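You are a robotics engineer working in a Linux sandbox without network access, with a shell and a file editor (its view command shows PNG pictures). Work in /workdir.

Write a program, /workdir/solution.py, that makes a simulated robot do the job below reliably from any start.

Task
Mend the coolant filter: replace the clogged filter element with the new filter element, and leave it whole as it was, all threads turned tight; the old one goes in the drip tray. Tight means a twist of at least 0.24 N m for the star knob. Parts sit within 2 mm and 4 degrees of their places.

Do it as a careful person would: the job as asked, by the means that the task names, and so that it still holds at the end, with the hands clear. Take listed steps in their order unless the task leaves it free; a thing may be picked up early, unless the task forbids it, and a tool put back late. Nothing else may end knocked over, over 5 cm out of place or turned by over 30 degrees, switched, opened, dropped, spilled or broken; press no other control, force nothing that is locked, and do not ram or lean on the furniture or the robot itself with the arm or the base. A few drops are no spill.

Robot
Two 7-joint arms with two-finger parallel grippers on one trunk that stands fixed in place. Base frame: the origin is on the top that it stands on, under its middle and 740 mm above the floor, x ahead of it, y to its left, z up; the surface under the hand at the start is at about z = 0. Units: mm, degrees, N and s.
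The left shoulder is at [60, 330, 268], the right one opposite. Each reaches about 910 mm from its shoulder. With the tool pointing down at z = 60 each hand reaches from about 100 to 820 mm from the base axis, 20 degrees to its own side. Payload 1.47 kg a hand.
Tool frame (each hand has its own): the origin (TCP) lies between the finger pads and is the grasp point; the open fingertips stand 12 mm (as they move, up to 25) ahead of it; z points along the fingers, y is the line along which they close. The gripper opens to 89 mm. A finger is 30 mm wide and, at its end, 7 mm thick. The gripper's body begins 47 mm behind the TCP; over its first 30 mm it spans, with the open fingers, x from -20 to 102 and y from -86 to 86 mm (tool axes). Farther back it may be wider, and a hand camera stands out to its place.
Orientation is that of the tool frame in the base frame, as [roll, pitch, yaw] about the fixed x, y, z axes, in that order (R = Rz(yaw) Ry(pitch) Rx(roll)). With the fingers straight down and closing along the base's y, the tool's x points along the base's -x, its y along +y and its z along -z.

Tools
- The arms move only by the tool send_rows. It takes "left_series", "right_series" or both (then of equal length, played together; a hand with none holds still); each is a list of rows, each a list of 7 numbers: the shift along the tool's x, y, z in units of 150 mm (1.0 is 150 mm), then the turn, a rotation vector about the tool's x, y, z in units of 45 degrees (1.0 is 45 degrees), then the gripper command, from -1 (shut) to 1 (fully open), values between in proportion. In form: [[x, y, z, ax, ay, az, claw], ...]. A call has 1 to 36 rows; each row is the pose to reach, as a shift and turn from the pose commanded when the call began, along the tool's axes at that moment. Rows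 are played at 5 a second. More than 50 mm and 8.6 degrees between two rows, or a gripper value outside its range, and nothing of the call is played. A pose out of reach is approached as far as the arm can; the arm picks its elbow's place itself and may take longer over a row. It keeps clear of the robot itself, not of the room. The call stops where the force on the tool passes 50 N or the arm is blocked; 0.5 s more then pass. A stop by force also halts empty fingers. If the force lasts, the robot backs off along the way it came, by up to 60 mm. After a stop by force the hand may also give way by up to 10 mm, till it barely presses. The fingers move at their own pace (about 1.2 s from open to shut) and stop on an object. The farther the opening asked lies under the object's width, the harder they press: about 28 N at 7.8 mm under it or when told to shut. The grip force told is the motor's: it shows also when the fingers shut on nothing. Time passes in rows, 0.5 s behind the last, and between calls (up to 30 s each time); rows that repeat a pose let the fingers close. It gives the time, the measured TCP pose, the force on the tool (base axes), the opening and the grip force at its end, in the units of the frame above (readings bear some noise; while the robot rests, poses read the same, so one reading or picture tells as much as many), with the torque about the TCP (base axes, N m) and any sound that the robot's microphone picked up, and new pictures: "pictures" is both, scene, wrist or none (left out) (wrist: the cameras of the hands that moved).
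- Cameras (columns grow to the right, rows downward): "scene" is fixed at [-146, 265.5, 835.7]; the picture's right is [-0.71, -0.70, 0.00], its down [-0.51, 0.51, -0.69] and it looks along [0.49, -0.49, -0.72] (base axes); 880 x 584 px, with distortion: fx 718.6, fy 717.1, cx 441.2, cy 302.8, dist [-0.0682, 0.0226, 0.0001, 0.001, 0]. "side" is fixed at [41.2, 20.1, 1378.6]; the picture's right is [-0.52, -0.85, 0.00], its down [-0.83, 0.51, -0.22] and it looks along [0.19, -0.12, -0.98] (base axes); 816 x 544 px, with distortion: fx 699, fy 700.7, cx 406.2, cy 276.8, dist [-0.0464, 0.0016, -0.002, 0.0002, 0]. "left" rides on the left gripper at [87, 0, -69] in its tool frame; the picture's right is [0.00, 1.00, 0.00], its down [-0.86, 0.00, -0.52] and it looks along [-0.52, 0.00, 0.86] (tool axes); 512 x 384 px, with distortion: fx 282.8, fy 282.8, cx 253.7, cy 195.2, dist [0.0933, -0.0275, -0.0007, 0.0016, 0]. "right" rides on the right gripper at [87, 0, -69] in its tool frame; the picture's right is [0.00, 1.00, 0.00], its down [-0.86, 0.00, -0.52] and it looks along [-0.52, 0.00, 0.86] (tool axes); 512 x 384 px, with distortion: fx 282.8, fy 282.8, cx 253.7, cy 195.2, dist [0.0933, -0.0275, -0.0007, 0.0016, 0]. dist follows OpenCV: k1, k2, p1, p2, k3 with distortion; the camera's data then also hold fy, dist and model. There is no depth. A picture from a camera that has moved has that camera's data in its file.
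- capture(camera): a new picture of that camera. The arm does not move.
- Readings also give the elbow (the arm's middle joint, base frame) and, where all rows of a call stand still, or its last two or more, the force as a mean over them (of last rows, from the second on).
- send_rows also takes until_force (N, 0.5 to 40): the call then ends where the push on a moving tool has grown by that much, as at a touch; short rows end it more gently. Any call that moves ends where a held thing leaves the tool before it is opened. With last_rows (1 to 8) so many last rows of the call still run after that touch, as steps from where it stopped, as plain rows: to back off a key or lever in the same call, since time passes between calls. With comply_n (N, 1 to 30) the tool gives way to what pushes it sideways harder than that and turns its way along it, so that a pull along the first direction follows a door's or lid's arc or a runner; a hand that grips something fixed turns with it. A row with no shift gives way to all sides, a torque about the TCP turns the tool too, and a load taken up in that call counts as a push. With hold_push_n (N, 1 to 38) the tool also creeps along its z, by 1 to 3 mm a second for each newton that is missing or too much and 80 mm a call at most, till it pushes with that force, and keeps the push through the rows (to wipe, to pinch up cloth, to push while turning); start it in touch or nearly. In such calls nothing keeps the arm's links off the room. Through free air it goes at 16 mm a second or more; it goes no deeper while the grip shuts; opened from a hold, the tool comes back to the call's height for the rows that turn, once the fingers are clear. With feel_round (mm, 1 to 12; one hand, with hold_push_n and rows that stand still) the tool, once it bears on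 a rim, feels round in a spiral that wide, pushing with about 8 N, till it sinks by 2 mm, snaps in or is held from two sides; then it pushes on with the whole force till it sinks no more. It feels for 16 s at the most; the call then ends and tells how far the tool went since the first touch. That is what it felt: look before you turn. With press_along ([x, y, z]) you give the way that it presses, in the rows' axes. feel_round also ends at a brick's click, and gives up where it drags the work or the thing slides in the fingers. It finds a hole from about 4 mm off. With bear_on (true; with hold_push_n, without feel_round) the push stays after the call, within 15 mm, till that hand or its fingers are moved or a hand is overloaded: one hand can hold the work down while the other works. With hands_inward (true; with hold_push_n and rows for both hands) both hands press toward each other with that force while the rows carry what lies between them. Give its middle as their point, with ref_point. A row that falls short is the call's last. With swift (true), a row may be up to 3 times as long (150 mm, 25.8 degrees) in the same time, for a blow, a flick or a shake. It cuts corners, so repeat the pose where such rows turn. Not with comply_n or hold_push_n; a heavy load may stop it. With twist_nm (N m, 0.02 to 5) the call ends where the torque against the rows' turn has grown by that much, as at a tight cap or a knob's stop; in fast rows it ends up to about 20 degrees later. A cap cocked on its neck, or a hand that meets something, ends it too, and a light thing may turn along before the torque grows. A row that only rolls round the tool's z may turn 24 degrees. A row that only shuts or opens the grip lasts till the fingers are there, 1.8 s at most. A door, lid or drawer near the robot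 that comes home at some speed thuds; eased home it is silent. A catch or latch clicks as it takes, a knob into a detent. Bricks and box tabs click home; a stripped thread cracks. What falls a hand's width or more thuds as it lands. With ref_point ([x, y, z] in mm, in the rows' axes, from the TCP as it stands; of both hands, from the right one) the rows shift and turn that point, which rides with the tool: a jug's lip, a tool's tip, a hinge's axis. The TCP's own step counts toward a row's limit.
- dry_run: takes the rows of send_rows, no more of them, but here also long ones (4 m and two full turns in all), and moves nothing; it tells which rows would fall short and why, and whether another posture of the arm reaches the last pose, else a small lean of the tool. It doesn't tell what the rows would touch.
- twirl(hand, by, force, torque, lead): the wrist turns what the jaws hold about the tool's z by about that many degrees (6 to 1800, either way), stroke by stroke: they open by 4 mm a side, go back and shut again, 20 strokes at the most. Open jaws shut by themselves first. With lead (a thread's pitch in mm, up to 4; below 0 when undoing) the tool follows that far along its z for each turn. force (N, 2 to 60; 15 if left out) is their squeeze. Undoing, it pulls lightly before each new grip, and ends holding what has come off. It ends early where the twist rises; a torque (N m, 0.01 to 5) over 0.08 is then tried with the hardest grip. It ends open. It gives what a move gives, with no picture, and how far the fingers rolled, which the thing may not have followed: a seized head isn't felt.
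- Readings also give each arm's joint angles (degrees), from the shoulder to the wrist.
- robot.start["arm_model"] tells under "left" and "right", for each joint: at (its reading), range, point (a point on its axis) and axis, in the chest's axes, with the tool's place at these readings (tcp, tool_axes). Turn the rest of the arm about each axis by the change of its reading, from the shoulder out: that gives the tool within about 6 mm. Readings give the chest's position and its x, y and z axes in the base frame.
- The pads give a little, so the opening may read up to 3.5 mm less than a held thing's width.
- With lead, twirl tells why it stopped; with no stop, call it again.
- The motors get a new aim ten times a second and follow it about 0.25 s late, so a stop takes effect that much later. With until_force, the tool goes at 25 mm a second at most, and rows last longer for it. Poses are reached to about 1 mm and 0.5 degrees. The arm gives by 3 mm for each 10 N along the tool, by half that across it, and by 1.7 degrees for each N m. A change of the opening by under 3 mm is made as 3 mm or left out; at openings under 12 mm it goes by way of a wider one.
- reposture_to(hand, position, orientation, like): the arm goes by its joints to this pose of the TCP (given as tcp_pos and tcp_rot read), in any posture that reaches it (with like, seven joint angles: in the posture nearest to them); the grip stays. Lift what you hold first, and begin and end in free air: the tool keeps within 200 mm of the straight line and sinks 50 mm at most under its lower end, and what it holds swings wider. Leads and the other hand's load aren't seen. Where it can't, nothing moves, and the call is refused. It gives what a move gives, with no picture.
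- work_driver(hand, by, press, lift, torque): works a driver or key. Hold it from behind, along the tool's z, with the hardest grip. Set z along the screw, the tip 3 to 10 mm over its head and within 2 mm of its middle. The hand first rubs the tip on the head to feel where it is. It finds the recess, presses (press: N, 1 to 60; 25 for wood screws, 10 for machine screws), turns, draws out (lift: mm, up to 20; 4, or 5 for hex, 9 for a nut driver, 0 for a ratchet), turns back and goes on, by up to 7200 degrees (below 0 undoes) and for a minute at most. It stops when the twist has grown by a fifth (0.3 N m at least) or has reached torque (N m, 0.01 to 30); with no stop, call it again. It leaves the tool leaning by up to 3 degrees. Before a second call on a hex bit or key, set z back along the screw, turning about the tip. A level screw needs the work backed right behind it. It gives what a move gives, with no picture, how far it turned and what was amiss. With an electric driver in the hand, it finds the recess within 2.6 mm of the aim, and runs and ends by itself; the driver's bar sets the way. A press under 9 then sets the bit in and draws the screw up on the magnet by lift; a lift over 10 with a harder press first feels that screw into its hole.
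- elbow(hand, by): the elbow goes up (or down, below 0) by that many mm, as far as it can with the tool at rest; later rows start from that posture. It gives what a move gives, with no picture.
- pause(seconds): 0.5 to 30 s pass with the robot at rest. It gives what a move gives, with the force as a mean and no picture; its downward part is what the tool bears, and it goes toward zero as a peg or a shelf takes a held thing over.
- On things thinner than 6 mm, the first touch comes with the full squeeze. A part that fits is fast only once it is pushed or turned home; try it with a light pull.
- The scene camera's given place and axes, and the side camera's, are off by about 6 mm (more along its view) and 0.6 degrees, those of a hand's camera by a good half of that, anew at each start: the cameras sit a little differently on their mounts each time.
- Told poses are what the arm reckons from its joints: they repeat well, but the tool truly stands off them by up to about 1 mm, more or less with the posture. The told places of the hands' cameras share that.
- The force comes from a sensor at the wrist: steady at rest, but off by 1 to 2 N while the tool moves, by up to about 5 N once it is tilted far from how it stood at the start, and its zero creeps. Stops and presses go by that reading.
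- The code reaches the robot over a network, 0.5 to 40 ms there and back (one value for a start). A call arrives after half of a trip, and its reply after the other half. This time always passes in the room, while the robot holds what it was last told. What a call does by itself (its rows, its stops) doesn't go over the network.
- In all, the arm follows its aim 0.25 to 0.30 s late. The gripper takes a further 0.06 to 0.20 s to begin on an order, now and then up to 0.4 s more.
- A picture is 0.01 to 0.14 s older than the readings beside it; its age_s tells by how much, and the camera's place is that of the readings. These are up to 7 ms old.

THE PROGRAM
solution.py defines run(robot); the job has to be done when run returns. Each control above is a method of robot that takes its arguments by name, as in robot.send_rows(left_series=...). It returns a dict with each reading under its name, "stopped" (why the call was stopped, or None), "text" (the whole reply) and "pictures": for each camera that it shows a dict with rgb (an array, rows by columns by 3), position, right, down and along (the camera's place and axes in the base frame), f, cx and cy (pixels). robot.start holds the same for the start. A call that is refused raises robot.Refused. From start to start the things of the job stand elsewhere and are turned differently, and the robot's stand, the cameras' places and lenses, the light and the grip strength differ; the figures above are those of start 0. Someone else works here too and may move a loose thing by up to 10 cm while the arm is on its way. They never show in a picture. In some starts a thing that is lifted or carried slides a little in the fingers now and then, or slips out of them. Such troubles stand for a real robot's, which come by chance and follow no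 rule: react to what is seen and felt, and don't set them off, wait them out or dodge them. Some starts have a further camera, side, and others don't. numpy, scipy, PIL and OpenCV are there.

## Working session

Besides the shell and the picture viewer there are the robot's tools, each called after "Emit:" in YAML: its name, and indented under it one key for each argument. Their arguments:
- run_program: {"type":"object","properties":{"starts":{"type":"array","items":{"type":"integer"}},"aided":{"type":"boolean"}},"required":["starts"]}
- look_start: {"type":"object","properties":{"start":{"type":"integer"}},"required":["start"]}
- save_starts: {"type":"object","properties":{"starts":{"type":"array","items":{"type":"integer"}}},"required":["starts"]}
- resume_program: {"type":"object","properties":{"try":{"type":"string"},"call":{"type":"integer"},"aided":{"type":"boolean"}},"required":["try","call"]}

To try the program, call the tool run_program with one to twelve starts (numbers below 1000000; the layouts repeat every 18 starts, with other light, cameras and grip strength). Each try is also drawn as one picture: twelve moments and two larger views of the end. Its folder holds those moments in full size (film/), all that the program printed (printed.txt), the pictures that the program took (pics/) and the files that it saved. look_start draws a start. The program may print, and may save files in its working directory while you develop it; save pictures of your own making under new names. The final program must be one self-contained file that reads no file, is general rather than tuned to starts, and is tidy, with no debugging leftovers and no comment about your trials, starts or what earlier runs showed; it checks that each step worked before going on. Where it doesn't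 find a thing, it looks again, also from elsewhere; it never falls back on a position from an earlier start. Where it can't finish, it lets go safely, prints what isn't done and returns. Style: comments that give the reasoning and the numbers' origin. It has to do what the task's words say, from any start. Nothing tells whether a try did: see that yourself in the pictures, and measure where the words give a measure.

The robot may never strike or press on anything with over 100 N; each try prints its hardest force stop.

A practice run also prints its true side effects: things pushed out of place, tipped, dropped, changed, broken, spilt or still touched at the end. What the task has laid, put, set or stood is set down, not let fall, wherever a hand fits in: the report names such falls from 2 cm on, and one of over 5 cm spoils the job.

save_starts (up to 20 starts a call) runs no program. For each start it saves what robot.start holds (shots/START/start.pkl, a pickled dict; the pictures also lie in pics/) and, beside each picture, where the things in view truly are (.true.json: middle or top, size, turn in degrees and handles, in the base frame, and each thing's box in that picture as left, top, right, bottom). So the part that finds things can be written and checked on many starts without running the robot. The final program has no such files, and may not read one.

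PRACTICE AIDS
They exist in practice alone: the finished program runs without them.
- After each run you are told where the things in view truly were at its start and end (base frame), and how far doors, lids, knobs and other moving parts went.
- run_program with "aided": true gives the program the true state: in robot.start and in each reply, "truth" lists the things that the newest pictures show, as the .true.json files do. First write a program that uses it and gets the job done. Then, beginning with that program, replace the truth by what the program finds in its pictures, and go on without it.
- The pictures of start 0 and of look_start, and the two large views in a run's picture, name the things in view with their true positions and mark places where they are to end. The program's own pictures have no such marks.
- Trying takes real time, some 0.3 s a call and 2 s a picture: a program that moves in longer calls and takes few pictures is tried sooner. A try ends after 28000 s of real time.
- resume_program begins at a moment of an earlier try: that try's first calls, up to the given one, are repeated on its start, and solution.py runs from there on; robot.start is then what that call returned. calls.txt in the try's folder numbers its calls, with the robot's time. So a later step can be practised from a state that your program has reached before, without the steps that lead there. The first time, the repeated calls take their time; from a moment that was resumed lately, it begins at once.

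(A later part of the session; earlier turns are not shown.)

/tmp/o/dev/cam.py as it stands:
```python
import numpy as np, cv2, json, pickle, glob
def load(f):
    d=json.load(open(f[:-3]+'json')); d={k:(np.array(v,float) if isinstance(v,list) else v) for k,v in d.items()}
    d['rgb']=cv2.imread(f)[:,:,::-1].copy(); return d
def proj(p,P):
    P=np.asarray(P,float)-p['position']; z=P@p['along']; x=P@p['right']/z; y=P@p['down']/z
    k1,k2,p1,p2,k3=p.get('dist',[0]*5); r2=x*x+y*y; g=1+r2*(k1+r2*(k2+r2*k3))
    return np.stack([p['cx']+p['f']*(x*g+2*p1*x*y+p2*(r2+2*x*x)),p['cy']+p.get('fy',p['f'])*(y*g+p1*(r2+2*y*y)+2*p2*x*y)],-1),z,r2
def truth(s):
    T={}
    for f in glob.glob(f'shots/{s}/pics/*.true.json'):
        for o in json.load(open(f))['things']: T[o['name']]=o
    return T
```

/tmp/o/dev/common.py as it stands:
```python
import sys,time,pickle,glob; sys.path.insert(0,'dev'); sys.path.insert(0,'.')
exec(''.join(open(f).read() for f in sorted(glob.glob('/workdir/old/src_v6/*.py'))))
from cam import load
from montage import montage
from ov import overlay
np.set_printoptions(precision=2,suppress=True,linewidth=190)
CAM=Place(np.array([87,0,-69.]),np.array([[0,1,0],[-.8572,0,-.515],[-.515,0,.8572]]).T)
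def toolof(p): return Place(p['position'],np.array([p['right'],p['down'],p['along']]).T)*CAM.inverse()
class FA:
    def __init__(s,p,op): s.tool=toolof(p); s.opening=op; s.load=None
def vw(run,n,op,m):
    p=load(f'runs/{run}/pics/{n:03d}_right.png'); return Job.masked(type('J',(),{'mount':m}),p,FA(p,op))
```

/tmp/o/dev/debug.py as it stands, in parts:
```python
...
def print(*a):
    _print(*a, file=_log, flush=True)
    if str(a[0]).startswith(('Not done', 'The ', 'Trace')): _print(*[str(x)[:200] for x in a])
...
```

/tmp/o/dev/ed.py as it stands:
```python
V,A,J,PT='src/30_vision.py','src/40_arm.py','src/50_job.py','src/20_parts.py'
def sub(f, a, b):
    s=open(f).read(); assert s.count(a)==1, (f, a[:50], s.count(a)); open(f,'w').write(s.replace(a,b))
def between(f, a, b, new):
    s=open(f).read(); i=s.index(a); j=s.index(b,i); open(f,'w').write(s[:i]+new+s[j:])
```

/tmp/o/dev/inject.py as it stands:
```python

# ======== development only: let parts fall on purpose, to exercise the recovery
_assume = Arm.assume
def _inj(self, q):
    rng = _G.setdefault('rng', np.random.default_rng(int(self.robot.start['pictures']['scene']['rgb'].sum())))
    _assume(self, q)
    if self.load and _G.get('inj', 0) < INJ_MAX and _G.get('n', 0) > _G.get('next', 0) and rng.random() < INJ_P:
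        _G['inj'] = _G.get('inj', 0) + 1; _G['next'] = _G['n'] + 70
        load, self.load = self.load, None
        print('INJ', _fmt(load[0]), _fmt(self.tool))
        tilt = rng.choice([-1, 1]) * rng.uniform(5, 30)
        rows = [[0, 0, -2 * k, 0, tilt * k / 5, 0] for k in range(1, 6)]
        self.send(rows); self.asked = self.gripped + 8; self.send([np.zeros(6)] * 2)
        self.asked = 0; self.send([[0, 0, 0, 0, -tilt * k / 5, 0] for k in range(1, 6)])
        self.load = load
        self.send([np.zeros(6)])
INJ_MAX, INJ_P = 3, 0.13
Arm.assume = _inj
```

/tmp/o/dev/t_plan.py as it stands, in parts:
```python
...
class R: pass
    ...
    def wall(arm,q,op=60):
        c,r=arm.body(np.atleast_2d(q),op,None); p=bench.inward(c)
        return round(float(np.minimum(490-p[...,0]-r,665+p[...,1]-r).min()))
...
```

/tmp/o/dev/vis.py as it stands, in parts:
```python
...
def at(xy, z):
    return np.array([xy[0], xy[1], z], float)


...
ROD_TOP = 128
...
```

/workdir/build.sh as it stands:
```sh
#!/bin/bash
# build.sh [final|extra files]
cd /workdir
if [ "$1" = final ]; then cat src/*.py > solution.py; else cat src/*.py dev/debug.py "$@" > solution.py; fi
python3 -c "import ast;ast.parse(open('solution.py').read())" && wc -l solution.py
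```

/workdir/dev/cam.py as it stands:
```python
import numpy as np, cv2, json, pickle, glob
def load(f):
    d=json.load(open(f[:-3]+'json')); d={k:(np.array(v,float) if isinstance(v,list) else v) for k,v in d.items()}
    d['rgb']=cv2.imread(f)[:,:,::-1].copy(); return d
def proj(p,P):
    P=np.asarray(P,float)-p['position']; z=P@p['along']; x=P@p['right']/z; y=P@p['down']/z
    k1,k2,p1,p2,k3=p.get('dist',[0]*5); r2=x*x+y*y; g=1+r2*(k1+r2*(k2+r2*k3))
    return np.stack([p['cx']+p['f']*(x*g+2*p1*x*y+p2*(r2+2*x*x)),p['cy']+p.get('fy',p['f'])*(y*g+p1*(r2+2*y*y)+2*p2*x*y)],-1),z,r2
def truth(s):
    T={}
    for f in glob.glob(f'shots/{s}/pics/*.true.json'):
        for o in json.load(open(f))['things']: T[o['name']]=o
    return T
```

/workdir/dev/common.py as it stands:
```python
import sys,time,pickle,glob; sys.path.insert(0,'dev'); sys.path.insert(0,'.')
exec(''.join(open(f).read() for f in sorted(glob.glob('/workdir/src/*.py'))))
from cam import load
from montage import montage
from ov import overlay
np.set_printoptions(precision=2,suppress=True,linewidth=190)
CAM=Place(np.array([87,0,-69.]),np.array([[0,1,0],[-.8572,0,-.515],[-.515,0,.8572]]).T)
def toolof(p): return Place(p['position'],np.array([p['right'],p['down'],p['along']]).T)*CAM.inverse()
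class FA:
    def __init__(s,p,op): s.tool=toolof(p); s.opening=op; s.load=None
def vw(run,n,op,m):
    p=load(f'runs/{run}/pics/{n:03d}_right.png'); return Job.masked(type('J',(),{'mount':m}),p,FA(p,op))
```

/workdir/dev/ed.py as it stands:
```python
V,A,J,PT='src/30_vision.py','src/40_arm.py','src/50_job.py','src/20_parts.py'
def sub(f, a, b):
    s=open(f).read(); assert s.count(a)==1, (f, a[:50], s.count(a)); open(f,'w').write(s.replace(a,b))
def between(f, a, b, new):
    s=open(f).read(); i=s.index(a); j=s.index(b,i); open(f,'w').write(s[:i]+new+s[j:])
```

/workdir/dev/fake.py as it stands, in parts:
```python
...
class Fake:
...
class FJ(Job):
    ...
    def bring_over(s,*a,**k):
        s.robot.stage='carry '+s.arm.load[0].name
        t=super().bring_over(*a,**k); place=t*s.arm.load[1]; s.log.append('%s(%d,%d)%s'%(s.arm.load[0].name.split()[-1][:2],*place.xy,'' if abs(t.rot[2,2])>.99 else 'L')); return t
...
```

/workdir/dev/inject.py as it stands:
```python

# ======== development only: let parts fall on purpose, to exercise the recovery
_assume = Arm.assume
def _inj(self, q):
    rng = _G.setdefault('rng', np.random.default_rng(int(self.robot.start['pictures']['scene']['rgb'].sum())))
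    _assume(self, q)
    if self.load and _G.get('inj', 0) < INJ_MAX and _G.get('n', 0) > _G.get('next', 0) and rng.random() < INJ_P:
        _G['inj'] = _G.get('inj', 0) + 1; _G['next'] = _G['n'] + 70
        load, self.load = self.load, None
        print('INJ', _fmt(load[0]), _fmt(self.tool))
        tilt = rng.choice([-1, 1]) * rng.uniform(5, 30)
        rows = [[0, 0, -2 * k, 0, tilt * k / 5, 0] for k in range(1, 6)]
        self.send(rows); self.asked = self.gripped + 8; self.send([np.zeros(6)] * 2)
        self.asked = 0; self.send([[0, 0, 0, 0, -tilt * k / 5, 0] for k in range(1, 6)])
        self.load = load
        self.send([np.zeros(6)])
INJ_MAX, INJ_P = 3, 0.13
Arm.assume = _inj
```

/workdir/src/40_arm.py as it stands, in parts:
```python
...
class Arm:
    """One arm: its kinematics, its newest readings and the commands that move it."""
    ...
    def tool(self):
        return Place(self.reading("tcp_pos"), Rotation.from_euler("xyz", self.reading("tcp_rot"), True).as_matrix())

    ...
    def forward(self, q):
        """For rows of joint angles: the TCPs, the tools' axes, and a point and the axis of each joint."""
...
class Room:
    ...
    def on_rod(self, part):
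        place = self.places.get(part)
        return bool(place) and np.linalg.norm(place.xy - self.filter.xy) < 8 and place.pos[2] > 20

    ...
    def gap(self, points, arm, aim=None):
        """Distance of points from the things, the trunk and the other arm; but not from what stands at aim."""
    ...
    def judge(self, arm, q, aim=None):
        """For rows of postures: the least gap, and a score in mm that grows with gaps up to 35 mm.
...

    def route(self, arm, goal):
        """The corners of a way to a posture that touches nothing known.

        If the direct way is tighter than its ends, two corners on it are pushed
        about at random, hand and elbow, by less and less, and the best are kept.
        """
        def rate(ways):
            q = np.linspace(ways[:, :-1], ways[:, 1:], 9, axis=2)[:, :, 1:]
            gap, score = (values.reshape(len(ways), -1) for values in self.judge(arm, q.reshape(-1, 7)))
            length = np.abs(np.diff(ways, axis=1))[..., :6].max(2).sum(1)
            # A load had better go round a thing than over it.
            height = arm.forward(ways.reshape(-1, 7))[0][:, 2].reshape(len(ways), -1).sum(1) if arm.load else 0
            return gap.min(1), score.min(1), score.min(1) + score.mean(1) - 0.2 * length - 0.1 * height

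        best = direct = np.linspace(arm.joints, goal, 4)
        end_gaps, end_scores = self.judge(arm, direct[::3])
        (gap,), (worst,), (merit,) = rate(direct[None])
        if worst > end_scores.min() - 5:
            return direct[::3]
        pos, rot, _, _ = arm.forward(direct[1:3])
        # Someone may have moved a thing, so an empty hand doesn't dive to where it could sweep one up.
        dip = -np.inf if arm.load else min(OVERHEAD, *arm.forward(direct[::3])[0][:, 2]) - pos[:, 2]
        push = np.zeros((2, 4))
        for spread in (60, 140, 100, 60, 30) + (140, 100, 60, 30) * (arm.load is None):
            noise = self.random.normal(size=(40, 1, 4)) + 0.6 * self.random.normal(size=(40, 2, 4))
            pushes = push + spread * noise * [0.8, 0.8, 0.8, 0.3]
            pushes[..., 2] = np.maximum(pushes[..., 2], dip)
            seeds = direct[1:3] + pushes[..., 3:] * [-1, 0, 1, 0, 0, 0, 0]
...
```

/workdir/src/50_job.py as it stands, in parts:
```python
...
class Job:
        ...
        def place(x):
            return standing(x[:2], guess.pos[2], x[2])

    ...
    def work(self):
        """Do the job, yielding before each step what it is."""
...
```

```bash
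cd /workdir; cat > dev/t_over.py <<'E'
exec(open('dev/fake.py').read().split("if __name__")[0])
oa=Arm.assume; S={}
def assume(s,q):
    a=s.tool.pos.copy(); oa(s,q)
    if s.load:
        b=s.tool.pos; r=S['j'].room; d=np.linalg.norm(b-a); S['len']+=d
        p=np.linspace(a,b,20)[:,:2]
        hit=np.zeros(20,bool)
        for part,pl in r.places.items():
            if not r.on_rod(part): hit|=np.linalg.norm(p-pl.xy,axis=1)<part.radius+s.load[0].radius
        S['over']+=np.linalg.norm((b-a)[:2])*hit.mean()
Arm.assume=assume
tot=np.zeros(3)
for n in map(int,sys.argv[1:]):
    rb=Fake(n); j=FJ(rb); rb.job=j; j.nudge=np.zeros(2); S.update(j=j,len=0,over=0); j.screw_on=lambda: j.bring_over([at(j.room.filter.xy,ROD_TOP)],[0],[0],30)
    try: list(j.work()); r='ok'
    except Trouble as e: r='FAIL %s'%e
    print(n,r,'len %.0f over %.0f'%(S['len'],S['over']),'wall',rb.wall[0],'gap',rb.gap[0],'feet %.0f'%np.mean(rb.feet),end=' | '); tot+=[S['len'],S['over'],np.mean(rb.feet)]
print('\nTOTAL',tot.round())
E
(python3 dev/t_over.py 0 1 2 3 4 5 6 7 8 > /tmp/a1 &  python3 dev/t_over.py 9 10 11 12 13 14 15 16 17 > /tmp/a2; wait); cat /tmp/a1 /tmp/a2
```

```text
0 ok len 3078 over 467 wall 80 gap 8 feet 73 | 1 ok len 3843 over 309 wall 24 gap 8 feet 63 | 2 ok len 4101 over 154 wall 12 gap 8 feet 64 | 3 ok len 3798 over 149 wall 31 gap 8 feet 62 | 4 ok len 3960 over 433 wall 11 gap 8 feet 66 | 5 ok len 3502 over 157 wall 43 gap 8 feet 65 | 6 ok len 2593 over 94 wall 127 gap 8 feet 80 | 7 ok len 4291 over 242 wall 54 gap 8 feet 66 | 8 ok len 3382 over 0 wall 170 gap 8 feet 64 | 
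TOTAL [32549.  2005.   603.]
9 ok len 4166 over 360 wall 102 gap 8 feet 62 | 10 ok len 3423 over 234 wall 159 gap 8 feet 70 | 11 ok len 2536 over 82 wall 154 gap 8 feet 77 | 12 ok len 4192 over 258 wall -12 gap 8 feet 59 | 13 ok len 4732 over 704 wall 35 gap 8 feet 63 | 14 ok len 5568 over 331 wall 2 gap 8 feet 59 | 15 ok len 4321 over 200 wall 20 gap 8 feet 57 | 16 ok len 3629 over 272 wall 113 gap 8 feet 62 | 17 ok len 3259 over 226 wall 120 gap 8 feet 75 | 
TOTAL [35825.  2669.   583.]
```

```bash
cd /workdir; cp -r src old/src_v7b; python3 - <<'E'
exec(open('dev/ed.py').read())
sub(A,'''    def route(self, arm, goal):''','''    def overhang(self, arm, q):
        """For rows of postures: by how much the load is over a loose part, which it would hit or lodge on if it slipped."""
        loose = [(*place.xy, part.radius) for part, place in self.places.items() if not self.on_rod(part)]
        if not (arm.load and loose):
            return np.zeros(len(q))
        loose = np.array(loose)
        gaps = cdist(arm.forward(q)[0][:, :2], loose[:, :2]) - loose[:, 2] - arm.load[0].radius
        return np.maximum(15 - gaps.min(1), 0)

    def route(self, arm, goal):''')
between(A,'''        def rate(ways):''','''        pos, rot, _, _ = arm.forward(direct[1:3])''','''        def rate(ways):
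            q = np.linspace(ways[:, :-1], ways[:, 1:], 9, axis=2)[:, :, 1:].reshape(-1, 7)
            gap, score, over = (values.reshape(len(ways), -1) for values in (*self.judge(arm, q), self.overhang(arm, q)))
            length = np.abs(np.diff(ways, axis=1))[..., :6].max(2).sum(1)
            # A load had better go round a thing than over it.
            height = arm.forward(ways.reshape(-1, 7))[0][:, 2].reshape(len(ways), -1).sum(1) if arm.load else 0
            merit = score.min(1) + score.mean(1) - 0.2 * length - 0.1 * height - 0.5 * over.max(1)
            return gap.min(1), score.min(1) - over.max(1), merit

        best = direct = np.linspace(arm.joints, goal, 4)
        end_gaps, end_scores = self.judge(arm, direct[::3])
        (gap,), (worst,), (merit,) = rate(direct[None])
        if worst > end_scores.min() - 5:
            return direct[::3]
''')
E
(python3 dev/t_over.py 0 1 2 3 4 5 6 7 8 > /tmp/a1 &  python3 dev/t_over.py 9 10 11 12 13 14 15 16 17 > /tmp/a2; wait); cat /tmp/a1 /tmp/a2
```

```text
0 ok len 3272 over 14 wall 80 gap 8 feet 67 | 1 ok len 3627 over 38 wall 24 gap 8 feet 66 | 2 ok len 3887 over 76 wall 12 gap 8 feet 65 | 3 ok len 3848 over 134 wall 31 gap 8 feet 64 | 4 ok len 4150 over 108 wall 11 gap 8 feet 59 | 5 ok len 3420 over 0 wall 43 gap 8 feet 65 | 6 ok len 2579 over 0 wall 127 gap 8 feet 76 | 7 ok len 4348 over 10 wall 54 gap 8 feet 63 | 8 ok len 3164 over 0 wall 170 gap 8 feet 64 | 
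TOTAL [32296.   381.   590.]
9 ok len 4128 over 19 wall 102 gap 8 feet 65 | 10 ok len 3689 over 0 wall 159 gap 8 feet 65 | 11 ok len 2598 over 0 wall 154 gap 8 feet 73 | 12 ok len 3873 over 0 wall -12 gap 8 feet 61 | 13 ok len 5259 over 0 wall 55 gap 8 feet 61 | 14 ok len 5706 over 248 wall 2 gap 8 feet 60 | 15 ok len 4017 over 0 wall 20 gap 8 feet 57 | 16 ok len 3328 over 71 wall 113 gap 8 feet 64 | 17 ok len 3660 over 0 wall 120 gap 8 feet 69 | 
TOTAL [36257.   338.   575.]
```

```bash
cd /workdir; sed -i 's/tilt = rng.choice(\[-1, 1\]) \* rng.uniform(5, 30)/tilt = rng.choice([-1, 1]) * rng.uniform(5, 30) * (0.3 if self.joints[3] > 150 else 1)/' dev/inject.py; ./build.sh dev/inject.py; python3 -c "print([(n,n%18) for n in (4027,4122,4143,4163,4186,4205,4229,4245)])"
```

```text
1764 solution.py
[(4027, 13), (4122, 0), (4143, 3), (4163, 5), (4186, 10), (4205, 11), (4229, 17), (4245, 15)]
```

Emit:
run_program:
  starts: [4027,4122,4143,4163,4186,4205,4229,4245]

```text
start 4027: the program ran to its end; ended at 1410 s after 842 calls; force stops 0; side effects: none; picture: runs/074_start4027/film.png
truly, at the start (base frame, mm): new filter element middle [222.0, 52.0, 28.0], turned 164.0 degrees; filter housing middle [130.0, 140.0, 71.0], turned -90.0 degrees; sealing collar middle [130.0, 140.0, 116.0], turned -90.0 degrees; star knob middle [130.0, 140.0, 132.0], turned -90.0 degrees; tray top [170.0, -114.0, 4.0], turned 116.0 degrees; leaflet middle [502.0, 93.0, 133.0], turned -88.0 degrees; drip tray middle [170.0, -114.0, 15.0], turned 116.0 degrees
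truly, at the end (base frame, mm):

start 4122: the program ran to its end; ended at 1338 s after 797 calls; force stops 0; side effects: none; picture: runs/074_start4122/film.png
truly, at the start (base frame, mm): new filter element middle [221.0, -162.0, 28.0], turned 152.0 degrees; filter housing middle [180.0, -10.0, 71.0], turned -90.0 degrees; sealing collar middle [180.0, -10.0, 116.0], turned -90.0 degrees; star knob middle [180.0, -10.0, 132.0], turned -90.0 degrees; tray top [481.0, -351.0, 4.0], turned -94.0 degrees; leaflet middle [499.0, -16.0, 133.0], turned -80.0 degrees; drip tray middle [481.0, -351.0, 15.0], turned -94.0 degrees
truly, at the end (base frame, mm): new filter element middle [180.0, -10.0, 64.0], turned 172.0 degrees; filter housing middle [180.0, -10.0, 71.0], turned -110.0 degrees; sealing collar middle [180.0, -10.0, 117.0], turned 90.0 degrees; star knob middle [180.0, -10.0, 132.0], turned -65.0 degrees; clogged filter element middle [487.0, -354.0, 32.0], turned 92.0 degrees; tray top [482.0, -351.0, 4.0], turned -94.0 degrees; leaflet middle [499.0, -16.0, 133.0], turned -80.0 degrees

start 4143: the program ran to its end; ended at 1516 s after 870 calls; force stops 0; side effects: none; picture: runs/074_start4143/film.png
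truly, at the start (base frame, mm): new filter element middle [327.0, 100.0, 28.0], turned 120.0 degrees; filter housing middle [230.0, 140.0, 71.0], turned -90.0 degrees; sealing collar middle [230.0, 140.0, 116.0], turned -90.0 degrees; star knob middle [230.0, 140.0, 132.0], turned -90.0 degrees; tray top [612.0, -201.0, 4.0], turned -74.0 degrees; leaflet middle [559.0, 139.0, 133.0], turned -103.0 degrees; drip tray middle [612.0, -201.0, 15.0], turned -74.0 degrees
truly, at the end (base frame, mm): new filter element middle [230.0, 140.0, 64.0], turned 179.0 degrees; filter housing middle [230.0, 140.0, 71.0], turned 136.0 degrees; sealing collar middle [230.0, 140.0, 117.0], turned -41.0 degrees; star knob middle [230.0, 140.0, 132.0], turned -25.0 degrees; clogged filter element middle [610.0, -205.0, 32.0], turned 52.0 degrees; tray top [612.0, -201.0, 4.0], turned -74.0 degrees; leaflet middle [559.0, 139.0, 133.0], turned -103.0 degrees

start 4163: the program ran to its end; ended at 1124 s after 646 calls; force stops 0; side effects: none; picture: runs/074_start4163/film.png
truly, at the start (base frame, mm): new filter element middle [229.0, 3.0, 28.0], turned 141.0 degrees; filter housing middle [230.0, 140.0, 71.0], turned -90.0 degrees; sealing collar middle [230.0, 140.0, 116.0], turned -90.0 degrees; star knob middle [230.0, 140.0, 132.0], turned -90.0 degrees; tray top [449.0, -217.0, 4.0], turned -121.0 degrees; leaflet middle [493.0, 123.0, 133.0], turned -90.0 degrees; drip tray middle [449.0, -217.0, 15.0], turned -121.0 degrees
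truly, at the end (base frame, mm): new filter element middle [230.0, 140.0, 64.0], turned 156.0 degrees; filter housing middle [230.0, 140.0, 71.0], turned -59.0 degrees; star knob middle [230.0, 140.0, 132.0], turned -146.0 degrees; tray top [449.0, -217.0, 4.0], turned -121.0 degrees; leaflet middle [493.0, 123.0, 133.0], turned -90.0 degrees

start 4186: the program ran to its end; ended at 1201 s after 699 calls; force stops 0; side effects: none; picture: runs/074_start4186/film.png
truly, at the start (base frame, mm): new filter element middle [523.0, -256.0, 28.0], turned 141.0 degrees; filter housing middle [347.0, -233.0, 71.0], turned -45.0 degrees; sealing collar middle [347.0, -233.0, 116.0], turned -45.0 degrees; star knob middle [347.0, -233.0, 132.0], turned -45.0 degrees; tray top [770.0, -332.0, 4.0], turned -39.0 degrees; leaflet middle [611.0, -6.0, 133.0], turned -49.0 degrees
truly, at the end (base frame, mm): new filter element middle [347.0, -233.0, 64.0], turned 151.0 degrees; filter housing middle [347.0, -233.0, 71.0], turned -158.0 degrees; sealing collar middle [347.0, -233.0, 117.0], turned -25.0 degrees; star knob middle [347.0, -233.0, 132.0], turned 35.0 degrees; clogged filter element middle [774.0, -327.0, 32.0], turned 15.0 degrees; tray top [770.0, -332.0, 4.0], turned -39.0 degrees; leaflet middle [612.0, -5.0, 133.0], turned -49.0 degrees

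start 4205: the program ran to its end; ended at 1052 s after 615 calls; force stops 0; side effects: none; picture: runs/074_start4205/film.png
truly, at the start (base frame, mm): new filter element middle [220.0, -236.0, 28.0], turned 160.0 degrees; filter housing middle [180.0, -110.0, 71.0], turned -90.0 degrees; star knob middle [180.0, -110.0, 132.0], turned -90.0 degrees; tray top [377.0, -464.0, 4.0], turned -88.0 degrees; drip tray middle [377.0, -464.0, 15.0], turned -88.0 degrees; leaflet middle [535.0, -81.0, 133.0], turned -97.0 degrees
truly, at the end (base frame, mm): new filter element middle [180.0, -110.0, 64.0], turned -58.0 degrees; filter housing middle [180.0, -110.0, 71.0], turned -101.0 degrees; star knob middle [180.0, -110.0, 132.0], turned -62.0 degrees; clogged filter element middle [376.0, -456.0, 32.0], turned -90.0 degrees; tray top [377.0, -464.0, 4.0], turned -88.0 degrees; leaflet middle [535.0, -81.0, 133.0], turned -97.0 degrees

start 4229: the program ran to its end; ended at 1644 s after 933 calls; force stops 0; side effects: none; picture: runs/074_start4229/film.png
truly, at the start (base frame, mm): new filter element middle [230.0, -129.0, 28.0], turned 137.0 degrees; filter housing middle [276.0, -233.0, 71.0], turned -45.0 degrees; sealing collar middle [276.0, -233.0, 116.0], turned -45.0 degrees; star knob middle [276.0, -233.0, 132.0], turned -45.0 degrees; tray top [735.0, -401.0, 4.0], turned -47.0 degrees; leaflet middle [412.0, -35.0, 133.0], turned -41.0 degrees
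truly, at the end (base frame, mm): new filter element middle [276.0, -234.0, 64.0], turned -61.0 degrees; filter housing middle [276.0, -233.0, 71.0], turned 95.0 degrees; sealing collar middle [276.0, -234.0, 117.0], turned -26.0 degrees; star knob middle [276.0, -233.0, 132.0], turned 35.0 degrees; clogged filter element middle [739.0, -401.0, 32.0], turned -145.0 degrees; tray top [735.0, -401.0, 4.0], turned -47.0 degrees; leaflet middle [412.0, -35.0, 133.0], turned -41.0 degrees

start 4245: the program ran to its end; ended at 1276 s after 730 calls; force stops 0; side effects: none; picture: runs/074_start4245/film.png
truly, at the start (base frame, mm): new filter element middle [200.0, -134.0, 28.0], turned -22.0 degrees; filter housing middle [180.0, -10.0, 71.0], turned -90.0 degrees; sealing collar middle [180.0, -10.0, 116.0], turned -90.0 degrees; star knob middle [180.0, -10.0, 132.0], turned -90.0 degrees; tray top [472.0, -241.0, 4.0], turned -136.0 degrees; leaflet middle [491.0, 124.0, 133.0], turned -86.0 degrees; drip tray middle [472.0, -241.0, 15.0], turned -136.0 degrees
truly, at the end (base frame, mm): new filter element middle [180.0, -10.0, 64.0], turned -98.0 degrees; filter housing middle [180.0, -10.0, 71.0], turned -100.0 degrees; sealing collar middle [180.0, -10.0, 117.0], turned -89.0 degrees; star knob middle [180.0, -10.0, 132.0], turned 75.0 degrees; clogged filter element middle [474.0, -245.0, 32.0], turned -174.0 degrees; tray top [472.0, -241.0, 4.0], turned -136.0 degrees; leaflet middle [491.0, 124.0, 133.0], turned -86.0 degrees; drip tray middle [472.0, -241.0, 15.0], turned -136.0 degrees
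```

View /workdir/runs/074_start4027/film.png

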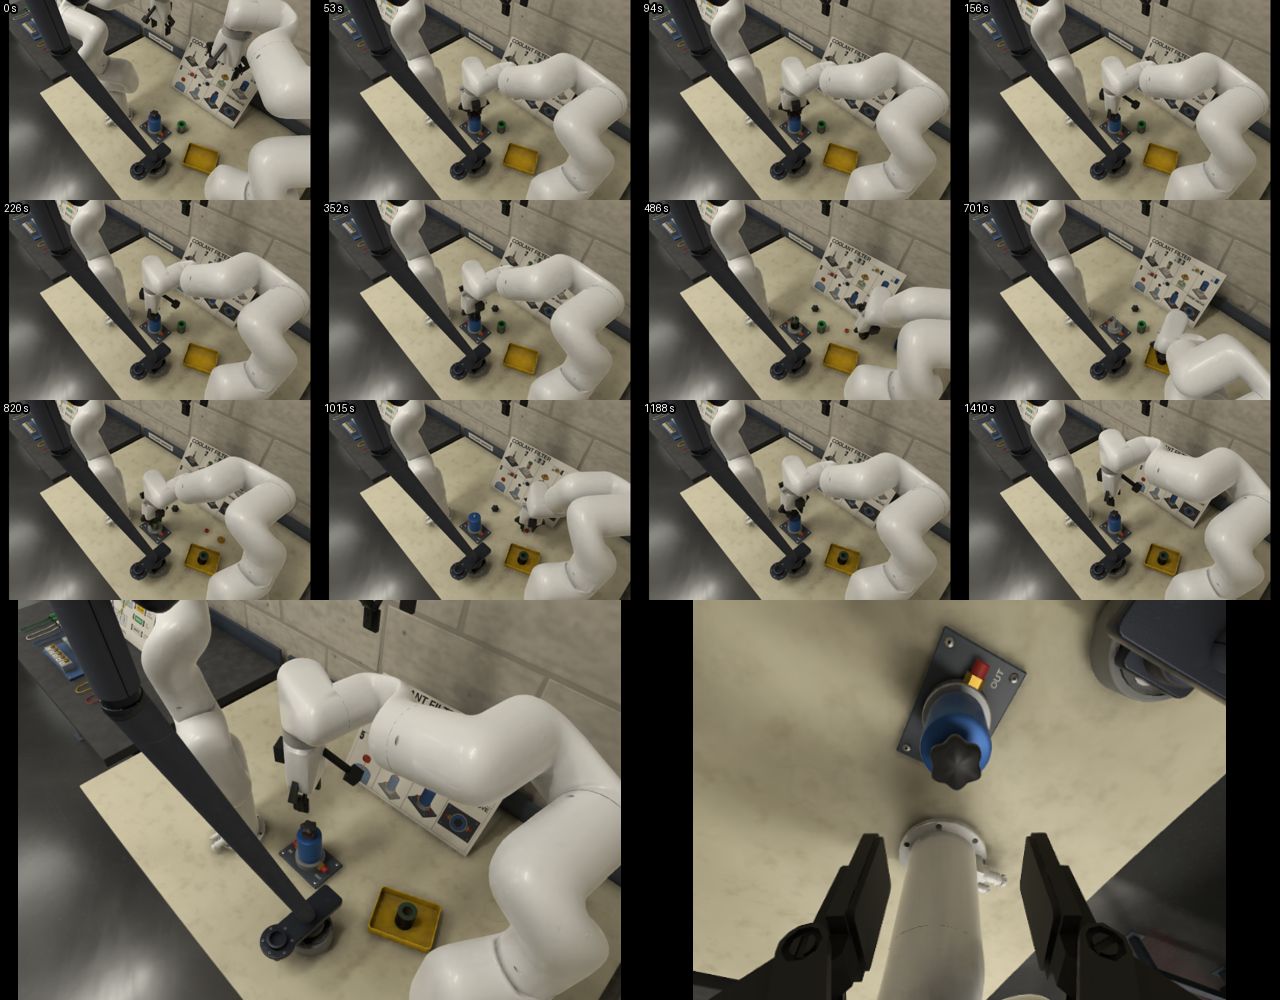

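```bash
cd /workdir; for d in runs/074_*; do echo $d INJ $(grep -c ^INJ $d/log.txt) $(tail -2 $d/log.txt | head -1 | cut -c1-40); grep "Trying again" $d/log.txt | sed 's/.*because //' | sort | uniq -c | grep -v "slipped out" | tr -s ' ' | tr '\n' ';'; echo; done; tail -12 runs/074_start4027/log.txt | cut -c1-170
```

```text
runs/074_start4027 INJ 3 Done: the new element is in, the knob is
 1 the clogged element may not stand as it should.; 1 the filter housing may not stand as it should.; 1 the star knob may not stand as it should.;
runs/074_start4122 INJ 3 Done: the new element is in, the knob is
 1 the clogged element may not stand as it should.; 1 the sealing collar may not stand as it should.;
runs/074_start4143 INJ 3 Done: the new element is in, the knob is
 1 the filter housing may not stand as it should.; 1 the sealing collar does not stand as it did.;
runs/074_start4163 INJ 3 Done: the new element is in, the knob is
 1 the star knob may not stand as it should.;
runs/074_start4186 INJ 3 Done: the new element is in, the knob is
 2 the filter housing may not stand as it should.;
runs/074_start4205 INJ 2 Done: the new element is in, the knob is
 1 the new element does not stand as it did.;
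runs/074_start4229 INJ 3 Done: the new element is in, the knob is
 1 the clogged element may not stand as it should.; 3 the filter housing may not stand as it should.; 1 the new element does not stand as it did.; 2 the star knob may not stand as it should.;
runs/074_start4245 INJ 3 Done: the new element is in, the knob is
 1 the new element may not stand as it should.; 1 the star knob may not stand as it should.; 1 things keep being moved.;
   stroke 749 t1296 1320 P(129.9 140.3 155.1 y-41 t0.1) op 34.4 F [-1.2  1.5 -0.2] Tz 0.01 [ 60   6  22 122  -3  52 125] 
   stroke 754 t1309 1440 P(130.0 140.0 155.2 y-41 t0.1) op 34.4 F [-1.   1.6 -0.4] Tz -0.02 [ 58   6  24 122  -3  52 125] 
   stroke 759 t1321 1560 P(130.5 139.5 154.3 y-41 t0.0) op 34.4 F [-0.2 -1.   0. ] Tz 0.0 [ 57   7  25 123  -4  52 126] 
   stroke 764 t1334 1680 P(130.0 139.8 153.7 y-41 t0.1) op 34.4 F [-1.7  2.3 -0.4] Tz 0.01 [ 60   6  22 123  -3  51 125] 
   stroke 769 t1347 1800 P(130.0 139.8 153.1 y-41 t0.1) op 34.4 F [-1.5  1.2 -0.5] Tz -0.01 [ 59   7  23 123  -3  51 125] 
 #774 send_rows t1360 P(129.7 140.0 153.2 y-34 t0.1) op 34.4 F [-2.7  1.7  0.3] stopped in row 21 (right hand): the torque grew by the amount asked  
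   stroke 774 t1360 1913 P(129.7 140.0 153.2 y-34 t0.1) op 34.4 F [-2.7  1.7  0.3] Tz -0.18 [ 57   7  25 123  -4  51 119] stopped in row 21 (right hand): the torque grew 
 > tighten call 774
   twists [0.14, 0.19, 0.22, 0.28, 0.34, 0.31, 0.41, 0.34, 0.39, 0.46] [0.66, 0.39, 0.67, 0.06, 0.46, 0.54] op 34.7
 seen_on_rod () KNOB = True P(129.9 140.0 117.0 y0 t0.0)
Done: the new element is in, the knob is tight and the clogged element is in the tray.
cpu 50
```

```bash
cd /workdir; ./build.sh final; awk 'length>130' solution.py; python3 -m pyflakes solution.py 2>&1 | head; grep -n -iE "start [0-9]|trial|run [0-9]|debug|truth|open\(|pickle|layout|earlier" solution.py; cp solution.py old/final_v7.py; cp -r src old/src_v7; python3 -c "print([(n,n%18) for n in range(3384,3384+19*24,19)])"
```

```text
1629 solution.py
python3.13: No module named pyflakes
[(3384, 0), (3403, 1), (3422, 2), (3441, 3), (3460, 4), (3479, 5), (3498, 6), (3517, 7), (3536, 8), (3555, 9), (3574, 10), (3593, 11), (3612, 12), (3631, 13), (3650, 14), (3669, 15), (3688, 16), (3707, 17), (3726, 0), (3745, 1), (3764, 2), (3783, 3), (3802, 4), (3821, 5)]
```

Emit:
run_program:
  starts: [3384,3403,3422,3441,3460,3479,3498,3517,3536,3555,3574,3593]

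```text
start 3384: the program ran to its end; ended at 911 s after 525 calls; force stops 0; side effects: none; picture: runs/075_start3384/film.png
truly, at the start (base frame, mm): new filter element middle [221.0, -162.0, 28.0], turned 152.0 degrees; filter housing middle [180.0, -10.0, 71.0], turned -90.0 degrees; sealing collar middle [180.0, -10.0, 116.0], turned -90.0 degrees; star knob middle [180.0, -10.0, 132.0], turned -90.0 degrees; tray top [481.0, -351.0, 4.0], turned -94.0 degrees; leaflet middle [499.0, -16.0, 133.0], turned -80.0 degrees; drip tray middle [481.0, -351.0, 15.0], turned -94.0 degrees
truly, at the end (base frame, mm): new filter element middle [180.0, -10.0, 64.0], turned -168.0 degrees; filter housing middle [180.0, -10.0, 71.0], turned -90.0 degrees; sealing collar middle [180.0, -10.0, 117.0], turned -91.0 degrees; star knob middle [180.0, -10.0, 132.0], turned -46.0 degrees; clogged filter element middle [486.0, -352.0, 32.0], turned -130.0 degrees; tray top [481.0, -351.0, 4.0], turned -94.0 degrees; leaflet middle [499.0, -16.0, 133.0], turned -80.0 degrees
Finding the things
Taking the star knob off
Taking the sealing collar off
Taking the filter housing off
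Taking the pressure plate off
Putting the clogged element in the tray
Fitting the new element
Fitting the pressure plate
Fitting the filter housing
Fitting the sealing collar
Screwing the star knob tight
Done: the new element is in, the knob is tight and the clogged element is in the tray.

start 3403: the program ran to its end; ended at 945 s after 534 calls; force stops 0; side effects: none; picture: runs/075_start3403/film.png
truly, at the start (base frame, mm): new filter element middle [152.0, 147.0, 28.0], turned 66.0 degrees; filter housing middle [230.0, 140.0, 71.0], turned -90.0 degrees; sealing collar middle [230.0, 140.0, 116.0], turned -90.0 degrees; star knob middle [230.0, 140.0, 132.0], turned -90.0 degrees; tray top [457.0, -249.0, 4.0], turned -90.0 degrees; leaflet middle [475.0, 221.0, 133.0], turned -81.0 degrees; drip tray middle [457.0, -249.0, 15.0], turned -90.0 degrees
truly, at the end (base frame, mm): new filter element middle [230.0, 140.0, 64.0], turned -35.0 degrees; filter housing middle [230.0, 140.0, 71.0], turned -100.0 degrees; sealing collar middle [230.0, 140.0, 117.0], turned -100.0 degrees; star knob middle [230.0, 140.0, 132.0], turned -30.0 degrees; clogged filter element middle [456.0, -247.0, 32.0], turned -110.0 degrees; tray top [457.0, -249.0, 4.0], turned -90.0 degrees; leaflet middle [475.0, 221.0, 133.0], turned -81.0 degrees
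Finding the things
Taking the star knob off
Taking the sealing collar off
Taking the filter housing off
Taking the pressure plate off
Putting the clogged element in the tray
Fitting the new element
Fitting the pressure plate
Fitting the filter housing
Fitting the sealing collar
Screwing the star knob tight
Done: the new element is in, the knob is tight and the clogged element is in the tray.

start 3422: the program ran to its end; ended at 977 s after 539 calls; force stops 0; side effects: none; picture: runs/075_start3422/film.png
truly, at the start (base frame, mm): new filter element middle [366.0, 119.0, 28.0], turned -142.0 degrees; filter housing middle [230.0, 140.0, 71.0], turned -90.0 degrees; sealing collar middle [230.0, 140.0, 116.0], turned -90.0 degrees; star knob middle [230.0, 140.0, 132.0], turned -90.0 degrees; tray top [446.0, -247.0, 4.0], turned -102.0 degrees; leaflet middle [549.0, 215.0, 133.0], turned -91.0 degrees; drip tray middle [446.0, -247.0, 15.0], turned -102.0 degrees
truly, at the end (base frame, mm): new filter element middle [230.0, 140.0, 64.0], turned -122.0 degrees; filter housing middle [230.0, 140.0, 71.0], turned -69.0 degrees; sealing collar middle [230.0, 139.0, 117.0], turned -100.0 degrees; star knob middle [230.0, 140.0, 132.0], turned -25.0 degrees; clogged filter element middle [453.0, -248.0, 32.0], turned -170.0 degrees; tray top [446.0, -247.0, 4.0], turned -102.0 degrees; leaflet middle [549.0, 215.0, 133.0], turned -91.0 degrees
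Finding the things
Taking the star knob off
Taking the sealing collar off
Taking the filter housing off
Taking the pressure plate off
Putting the clogged element in the tray
Fitting the new element
Fitting the pressure plate
Fitting the filter housing
Fitting the sealing collar
Screwing the star knob tight
Done: the new element is in, the knob is tight and the clogged element is in the tray.

start 3441: the program ran to its end; ended at 1107 s after 629 calls; force stops 0; side effects: none; picture: runs/075_start3441/film.png
truly, at the start (base frame, mm): new filter element middle [327.0, 100.0, 28.0], turned 120.0 degrees; filter housing middle [230.0, 140.0, 71.0], turned -90.0 degrees; sealing collar middle [230.0, 140.0, 116.0], turned -90.0 degrees; star knob middle [230.0, 140.0, 132.0], turned -90.0 degrees; tray top [612.0, -201.0, 4.0], turned -74.0 degrees; leaflet middle [559.0, 139.0, 133.0], turned -103.0 degrees
truly, at the end (base frame, mm): new filter element middle [230.0, 140.0, 64.0], turned 160.0 degrees; filter housing middle [230.0, 140.0, 71.0], turned -59.0 degrees; sealing collar middle [230.0, 140.0, 117.0], turned -175.0 degrees; star knob middle [230.0, 140.0, 132.0], turned -28.0 degrees; clogged filter element middle [614.0, -196.0, 32.0], turned -90.0 degrees; tray top [612.0, -201.0, 4.0], turned -74.0 degrees; leaflet middle [559.0, 139.0, 133.0], turned -103.0 degrees
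Finding the things
Taking the star knob off
  Trying again, because the star knob may not stand as it should.
Taking the sealing collar off
Taking the filter housing off
Taking the pressure plate off
Putting the clogged element in the tray
Fitting the new element
Fitting the pressure plate
  Trying again, because the pressure plate does not stand as it did.
Fitting the filter housing
Fitting the sealing collar
  Trying again, because the sealing collar slipped out.
Screwing the star knob tight
Done: the new element is in, the knob is tight and the clogged element is in the tray.

start 3460: the program ran to its end; ended at 929 s after 525 calls; force stops 0; side effects: none; picture: runs/075_start3460/film.png
truly, at the start (base frame, mm): new filter element middle [337.0, 109.0, 28.0], turned -145.0 degrees; filter housing middle [180.0, 190.0, 71.0], turned -90.0 degrees; sealing collar middle [180.0, 190.0, 116.0], turned -90.0 degrees; star knob middle [180.0, 190.0, 132.0], turned -90.0 degrees; tray top [444.0, -237.0, 4.0], turned -93.0 degrees; leaflet middle [516.0, 246.0, 133.0], turned -85.0 degrees; drip tray middle [444.0, -237.0, 15.0], turned -93.0 degrees
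truly, at the end (base frame, mm): new filter element middle [180.0, 190.0, 64.0], turned 155.0 degrees; filter housing middle [180.0, 190.0, 71.0], turned -81.0 degrees; sealing collar middle [180.0, 190.0, 117.0], turned -71.0 degrees; star knob middle [180.0, 190.0, 132.0], turned -102.0 degrees; clogged filter element middle [451.0, -230.0, 32.0], turned -170.0 degrees; tray top [444.0, -237.0, 4.0], turned -93.0 degrees; leaflet middle [516.0, 246.0, 133.0], turned -85.0 degrees
Finding the things
Taking the star knob off
Taking the sealing collar off
Taking the filter housing off
Taking the pressure plate off
Putting the clogged element in the tray
Fitting the new element
Fitting the pressure plate
Fitting the filter housing
Fitting the sealing collar
Screwing the star knob tight
Done: the new element is in, the knob is tight and the clogged element is in the tray.

start 3479: the program ran to its end; ended at 976 s after 544 calls; force stops 0; side effects: none; picture: runs/075_start3479/film.png
truly, at the start (base frame, mm): new filter element middle [229.0, 2.0, 28.0], turned 141.0 degrees; filter housing middle [230.0, 140.0, 71.0], turned -90.0 degrees; sealing collar middle [230.0, 140.0, 116.0], turned -90.0 degrees; star knob middle [230.0, 140.0, 132.0], turned -90.0 degrees; tray top [449.0, -217.0, 4.0], turned -121.0 degrees; leaflet middle [493.0, 123.0, 133.0], turned -90.0 degrees; drip tray middle [449.0, -217.0, 15.0], turned -121.0 degrees
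truly, at the end (base frame, mm): new filter element middle [230.0, 140.0, 64.0], turned 121.0 degrees; filter housing middle [230.0, 140.0, 71.0], turned -91.0 degrees; sealing collar middle [230.0, 140.0, 117.0], turned 150.0 degrees; star knob middle [230.0, 140.0, 132.0], turned -26.0 degrees; clogged filter element middle [447.0, -222.0, 32.0], turned 170.0 degrees; tray top [449.0, -217.0, 4.0], turned -121.0 degrees; leaflet middle [493.0, 123.0, 133.0], turned -90.0 degrees
Finding the things
Taking the star knob off
Taking the sealing collar off
Taking the filter housing off
Taking the pressure plate off
Putting the clogged element in the tray
Fitting the new element
  Trying again, because the new element does not stand as it did.
Fitting the pressure plate
Fitting the filter housing
Fitting the sealing collar
Screwing the star knob tight
  Trying again, because things keep being moved.
Done: the new element is in, the knob is tight and the clogged element is in the tray.

start 3498: the program ran to its end; ended at 915 s after 514 calls; force stops 0; side effects: none; picture: runs/075_start3498/film.png
truly, at the start (base frame, mm): new filter element middle [148.0, -184.0, 28.0], turned 83.0 degrees; filter housing middle [180.0, -60.0, 71.0], turned -90.0 degrees; sealing collar middle [180.0, -60.0, 116.0], turned -90.0 degrees; star knob middle [180.0, -60.0, 132.0], turned -90.0 degrees; tray top [379.0, -391.0, 4.0], turned -125.0 degrees; leaflet middle [499.0, -43.0, 133.0], turned -82.0 degrees; drip tray middle [379.0, -391.0, 15.0], turned -125.0 degrees
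truly, at the end (base frame, mm): new filter element middle [180.0, -60.0, 64.0], turned 103.0 degrees; filter housing middle [180.0, -60.0, 71.0], turned -90.0 degrees; sealing collar middle [180.0, -60.0, 117.0], turned -90.0 degrees; star knob middle [180.0, -60.0, 132.0], turned -48.0 degrees; clogged filter element middle [383.0, -392.0, 32.0], turned -130.0 degrees; tray top [379.0, -391.0, 4.0], turned -125.0 degrees; leaflet middle [499.0, -43.0, 133.0], turned -82.0 degrees
Finding the things
Taking the star knob off
Taking the sealing collar off
Taking the filter housing off
Taking the pressure plate off
Putting the clogged element in the tray
Fitting the new element
Fitting the pressure plate
Fitting the filter housing
Fitting the sealing collar
Screwing the star knob tight
Done: the new element is in, the knob is tight and the clogged element is in the tray.

start 3517: the program ran to its end; ended at 972 s after 555 calls; force stops 0; side effects: none; picture: runs/075_start3517/film.png
truly, at the start (base frame, mm): new filter element middle [222.0, -70.0, 28.0], turned 30.0 degrees; filter housing middle [230.0, 140.0, 71.0], turned -90.0 degrees; sealing collar middle [230.0, 140.0, 116.0], turned -90.0 degrees; star knob middle [230.0, 140.0, 132.0], turned -90.0 degrees; tray top [469.0, -108.0, 4.0], turned -104.0 degrees; leaflet middle [445.0, 278.0, 133.0], turned -105.0 degrees; drip tray middle [469.0, -108.0, 15.0], turned -104.0 degrees
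truly, at the end (base frame, mm): new filter element middle [230.0, 140.0, 64.0], turned 70.0 degrees; filter housing middle [230.0, 140.0, 71.0], turned -61.0 degrees; sealing collar middle [230.0, 140.0, 117.0], turned -84.0 degrees; star knob middle [230.0, 140.0, 132.0], turned -23.0 degrees; clogged filter element middle [478.0, -111.0, 32.0], turned 150.0 degrees; tray top [469.0, -108.0, 4.0], turned -104.0 degrees; leaflet middle [445.0, 278.0, 133.0], turned -105.0 degrees; drip tray middle [469.0, -108.0, 15.0], turned -104.0 degrees
Finding the things
Taking the star knob off
Taking the sealing collar off
Taking the filter housing off
Taking the pressure plate off
Putting the clogged element in the tray
Fitting the new element
Fitting the pressure plate
Fitting the filter housing
Fitting the sealing collar
Screwing the star knob tight
Done: the new element is in, the knob is tight and the clogged element is in the tray.

start 3536: the program ran to its end; ended at 955 s after 552 calls; force stops 0; side effects: none; picture: runs/075_start3536/film.png
truly, at the start (base frame, mm): new filter element middle [290.0, -309.0, 28.0], turned -116.0 degrees; filter housing middle [347.0, -233.0, 71.0], turned -45.0 degrees; sealing collar middle [347.0, -233.0, 116.0], turned -45.0 degrees; star knob middle [347.0, -233.0, 132.0], turned -45.0 degrees; tray top [524.0, -274.0, 4.0], turned -67.0 degrees; leaflet middle [576.0, 0.0, 133.0], turned -48.0 degrees; drip tray middle [524.0, -274.0, 15.0], turned -67.0 degrees
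truly, at the end (base frame, mm): new filter element middle [346.0, -233.0, 64.0], turned 4.0 degrees; filter housing middle [347.0, -233.0, 71.0], turned -25.0 degrees; sealing collar middle [346.0, -233.0, 117.0], turned -45.0 degrees; star knob middle [347.0, -233.0, 132.0], turned 32.0 degrees; clogged filter element middle [523.0, -276.0, 32.0], turned -65.0 degrees; tray top [524.0, -274.0, 4.0], turned -67.0 degrees; drip tray middle [524.0, -274.0, 15.0], turned -67.0 degrees; leaflet middle [576.0, 0.0, 133.0], turned -48.0 degrees
Finding the things
Taking the star knob off
Taking the sealing collar off
Taking the filter housing off
Taking the pressure plate off
  Trying again, because the pressure plate may not stand as it should.
Putting the clogged element in the tray
Fitting the new element
Fitting the pressure plate
Fitting the filter housing
Fitting the sealing collar
Screwing the star knob tight
Done: the new element is in, the knob is tight and the clogged element is in the tray.

start 3555: the program ran to its end; ended at 997 s after 593 calls; force stops 0; side effects: none; picture: runs/075_start3555/film.png
truly, at the start (base frame, mm): new filter element middle [100.0, -136.0, 28.0], turned 125.0 degrees; filter housing middle [180.0, -10.0, 71.0], turned -90.0 degrees; sealing collar middle [180.0, -10.0, 116.0], turned -90.0 degrees; star knob middle [180.0, -10.0, 132.0], turned -90.0 degrees; tray top [459.0, -401.0, 4.0], turned -66.0 degrees; leaflet middle [522.0, 75.0, 133.0], turned -87.0 degrees
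truly, at the end (base frame, mm): new filter element middle [180.0, -10.0, 64.0], turned -96.0 degrees; filter housing middle [180.0, -10.0, 71.0], turned -90.0 degrees; sealing collar middle [180.0, -10.0, 117.0], turned -71.0 degrees; star knob middle [180.0, -10.0, 132.0], turned -53.0 degrees; clogged filter element middle [457.0, -401.0, 32.0], turned -150.0 degrees; tray top [459.0, -401.0, 4.0], turned -66.0 degrees; leaflet middle [522.0, 75.0, 133.0], turned -87.0 degrees
Finding the things
Taking the star knob off
Taking the sealing collar off
Taking the filter housing off
Taking the pressure plate off
Putting the clogged element in the tray
Fitting the new element
  Trying again, because the right arm would meet the robot.
Fitting the pressure plate
Fitting the filter housing
Fitting the sealing collar
Screwing the star knob tight
Done: the new element is in, the knob is tight and the clogged element is in the tray.

start 3574: the program ran to its end; ended at 890 s after 526 calls; force stops 0; side effects: none; picture: runs/075_start3574/film.png
truly, at the start (base frame, mm): new filter element middle [523.0, -256.0, 28.0], turned 141.0 degrees; filter housing middle [347.0, -233.0, 71.0], turned -45.0 degrees; sealing collar middle [347.0, -233.0, 116.0], turned -45.0 degrees; star knob middle [347.0, -233.0, 132.0], turned -45.0 degrees; tray top [770.0, -332.0, 4.0], turned -39.0 degrees; leaflet middle [611.0, -6.0, 133.0], turned -49.0 degrees
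truly, at the end (base frame, mm): new filter element middle [347.0, -233.0, 64.0], turned 161.0 degrees; filter housing middle [346.0, -233.0, 71.0], turned -35.0 degrees; sealing collar middle [346.0, -233.0, 117.0], turned -56.0 degrees; star knob middle [347.0, -233.0, 132.0], turned 33.0 degrees; clogged filter element middle [771.0, -329.0, 32.0], turned 15.0 degrees; tray top [770.0, -332.0, 4.0], turned -39.0 degrees; leaflet middle [611.0, -6.0, 133.0], turned -49.0 degrees
Finding the things
Taking the star knob off
Taking the sealing collar off
Taking the filter housing off
Taking the pressure plate off
Putting the clogged element in the tray
Fitting the new element
Fitting the pressure plate
Fitting the filter housing
Fitting the sealing collar
Screwing the star knob tight
Done: the new element is in, the knob is tight and the clogged element is in the tray.

start 3593: the program ran to its end; ended at 912 s after 516 calls; force stops 0; side effects: none; picture: runs/075_start3593/film.png
truly, at the start (base frame, mm): new filter element middle [220.0, -236.0, 28.0], turned 160.0 degrees; filter housing middle [180.0, -110.0, 71.0], turned -90.0 degrees; sealing collar middle [180.0, -110.0, 116.0], turned -90.0 degrees; star knob middle [180.0, -110.0, 132.0], turned -90.0 degrees; tray top [376.0, -464.0, 4.0], turned -88.0 degrees; drip tray middle [376.0, -464.0, 15.0], turned -88.0 degrees; leaflet middle [535.0, -81.0, 133.0], turned -97.0 degrees
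truly, at the end (base frame, mm): new filter element middle [180.0, -110.0, 64.0], turned -160.0 degrees; filter housing middle [180.0, -110.0, 71.0], turned -90.0 degrees; sealing collar middle [179.0, -110.0, 117.0], turned -110.0 degrees; star knob middle [180.0, -110.0, 132.0], turned -45.0 degrees; clogged filter element middle [375.0, -468.0, 32.0], turned -150.0 degrees; tray top [376.0, -464.0, 4.0], turned -88.0 degrees; leaflet middle [535.0, -81.0, 133.0], turned -97.0 degrees
Finding the things
Taking the star knob off
Taking the sealing collar off
Taking the filter housing off
Taking the pressure plate off
Putting the clogged element in the tray
Fitting the new element
Fitting the pressure plate
Fitting the filter housing
Fitting the sealing collar
Screwing the star knob tight
Done: the new element is in, the knob is tight and the clogged element is in the tray.
```

```bash
cd /workdir; cmp solution.py old/final_v7.py && cmp solution.py runs/075_start3593/solution.py && echo "same file"; ls runs | tail -3
```

```text
same file
075_start3555
075_start3574
075_start3593
```

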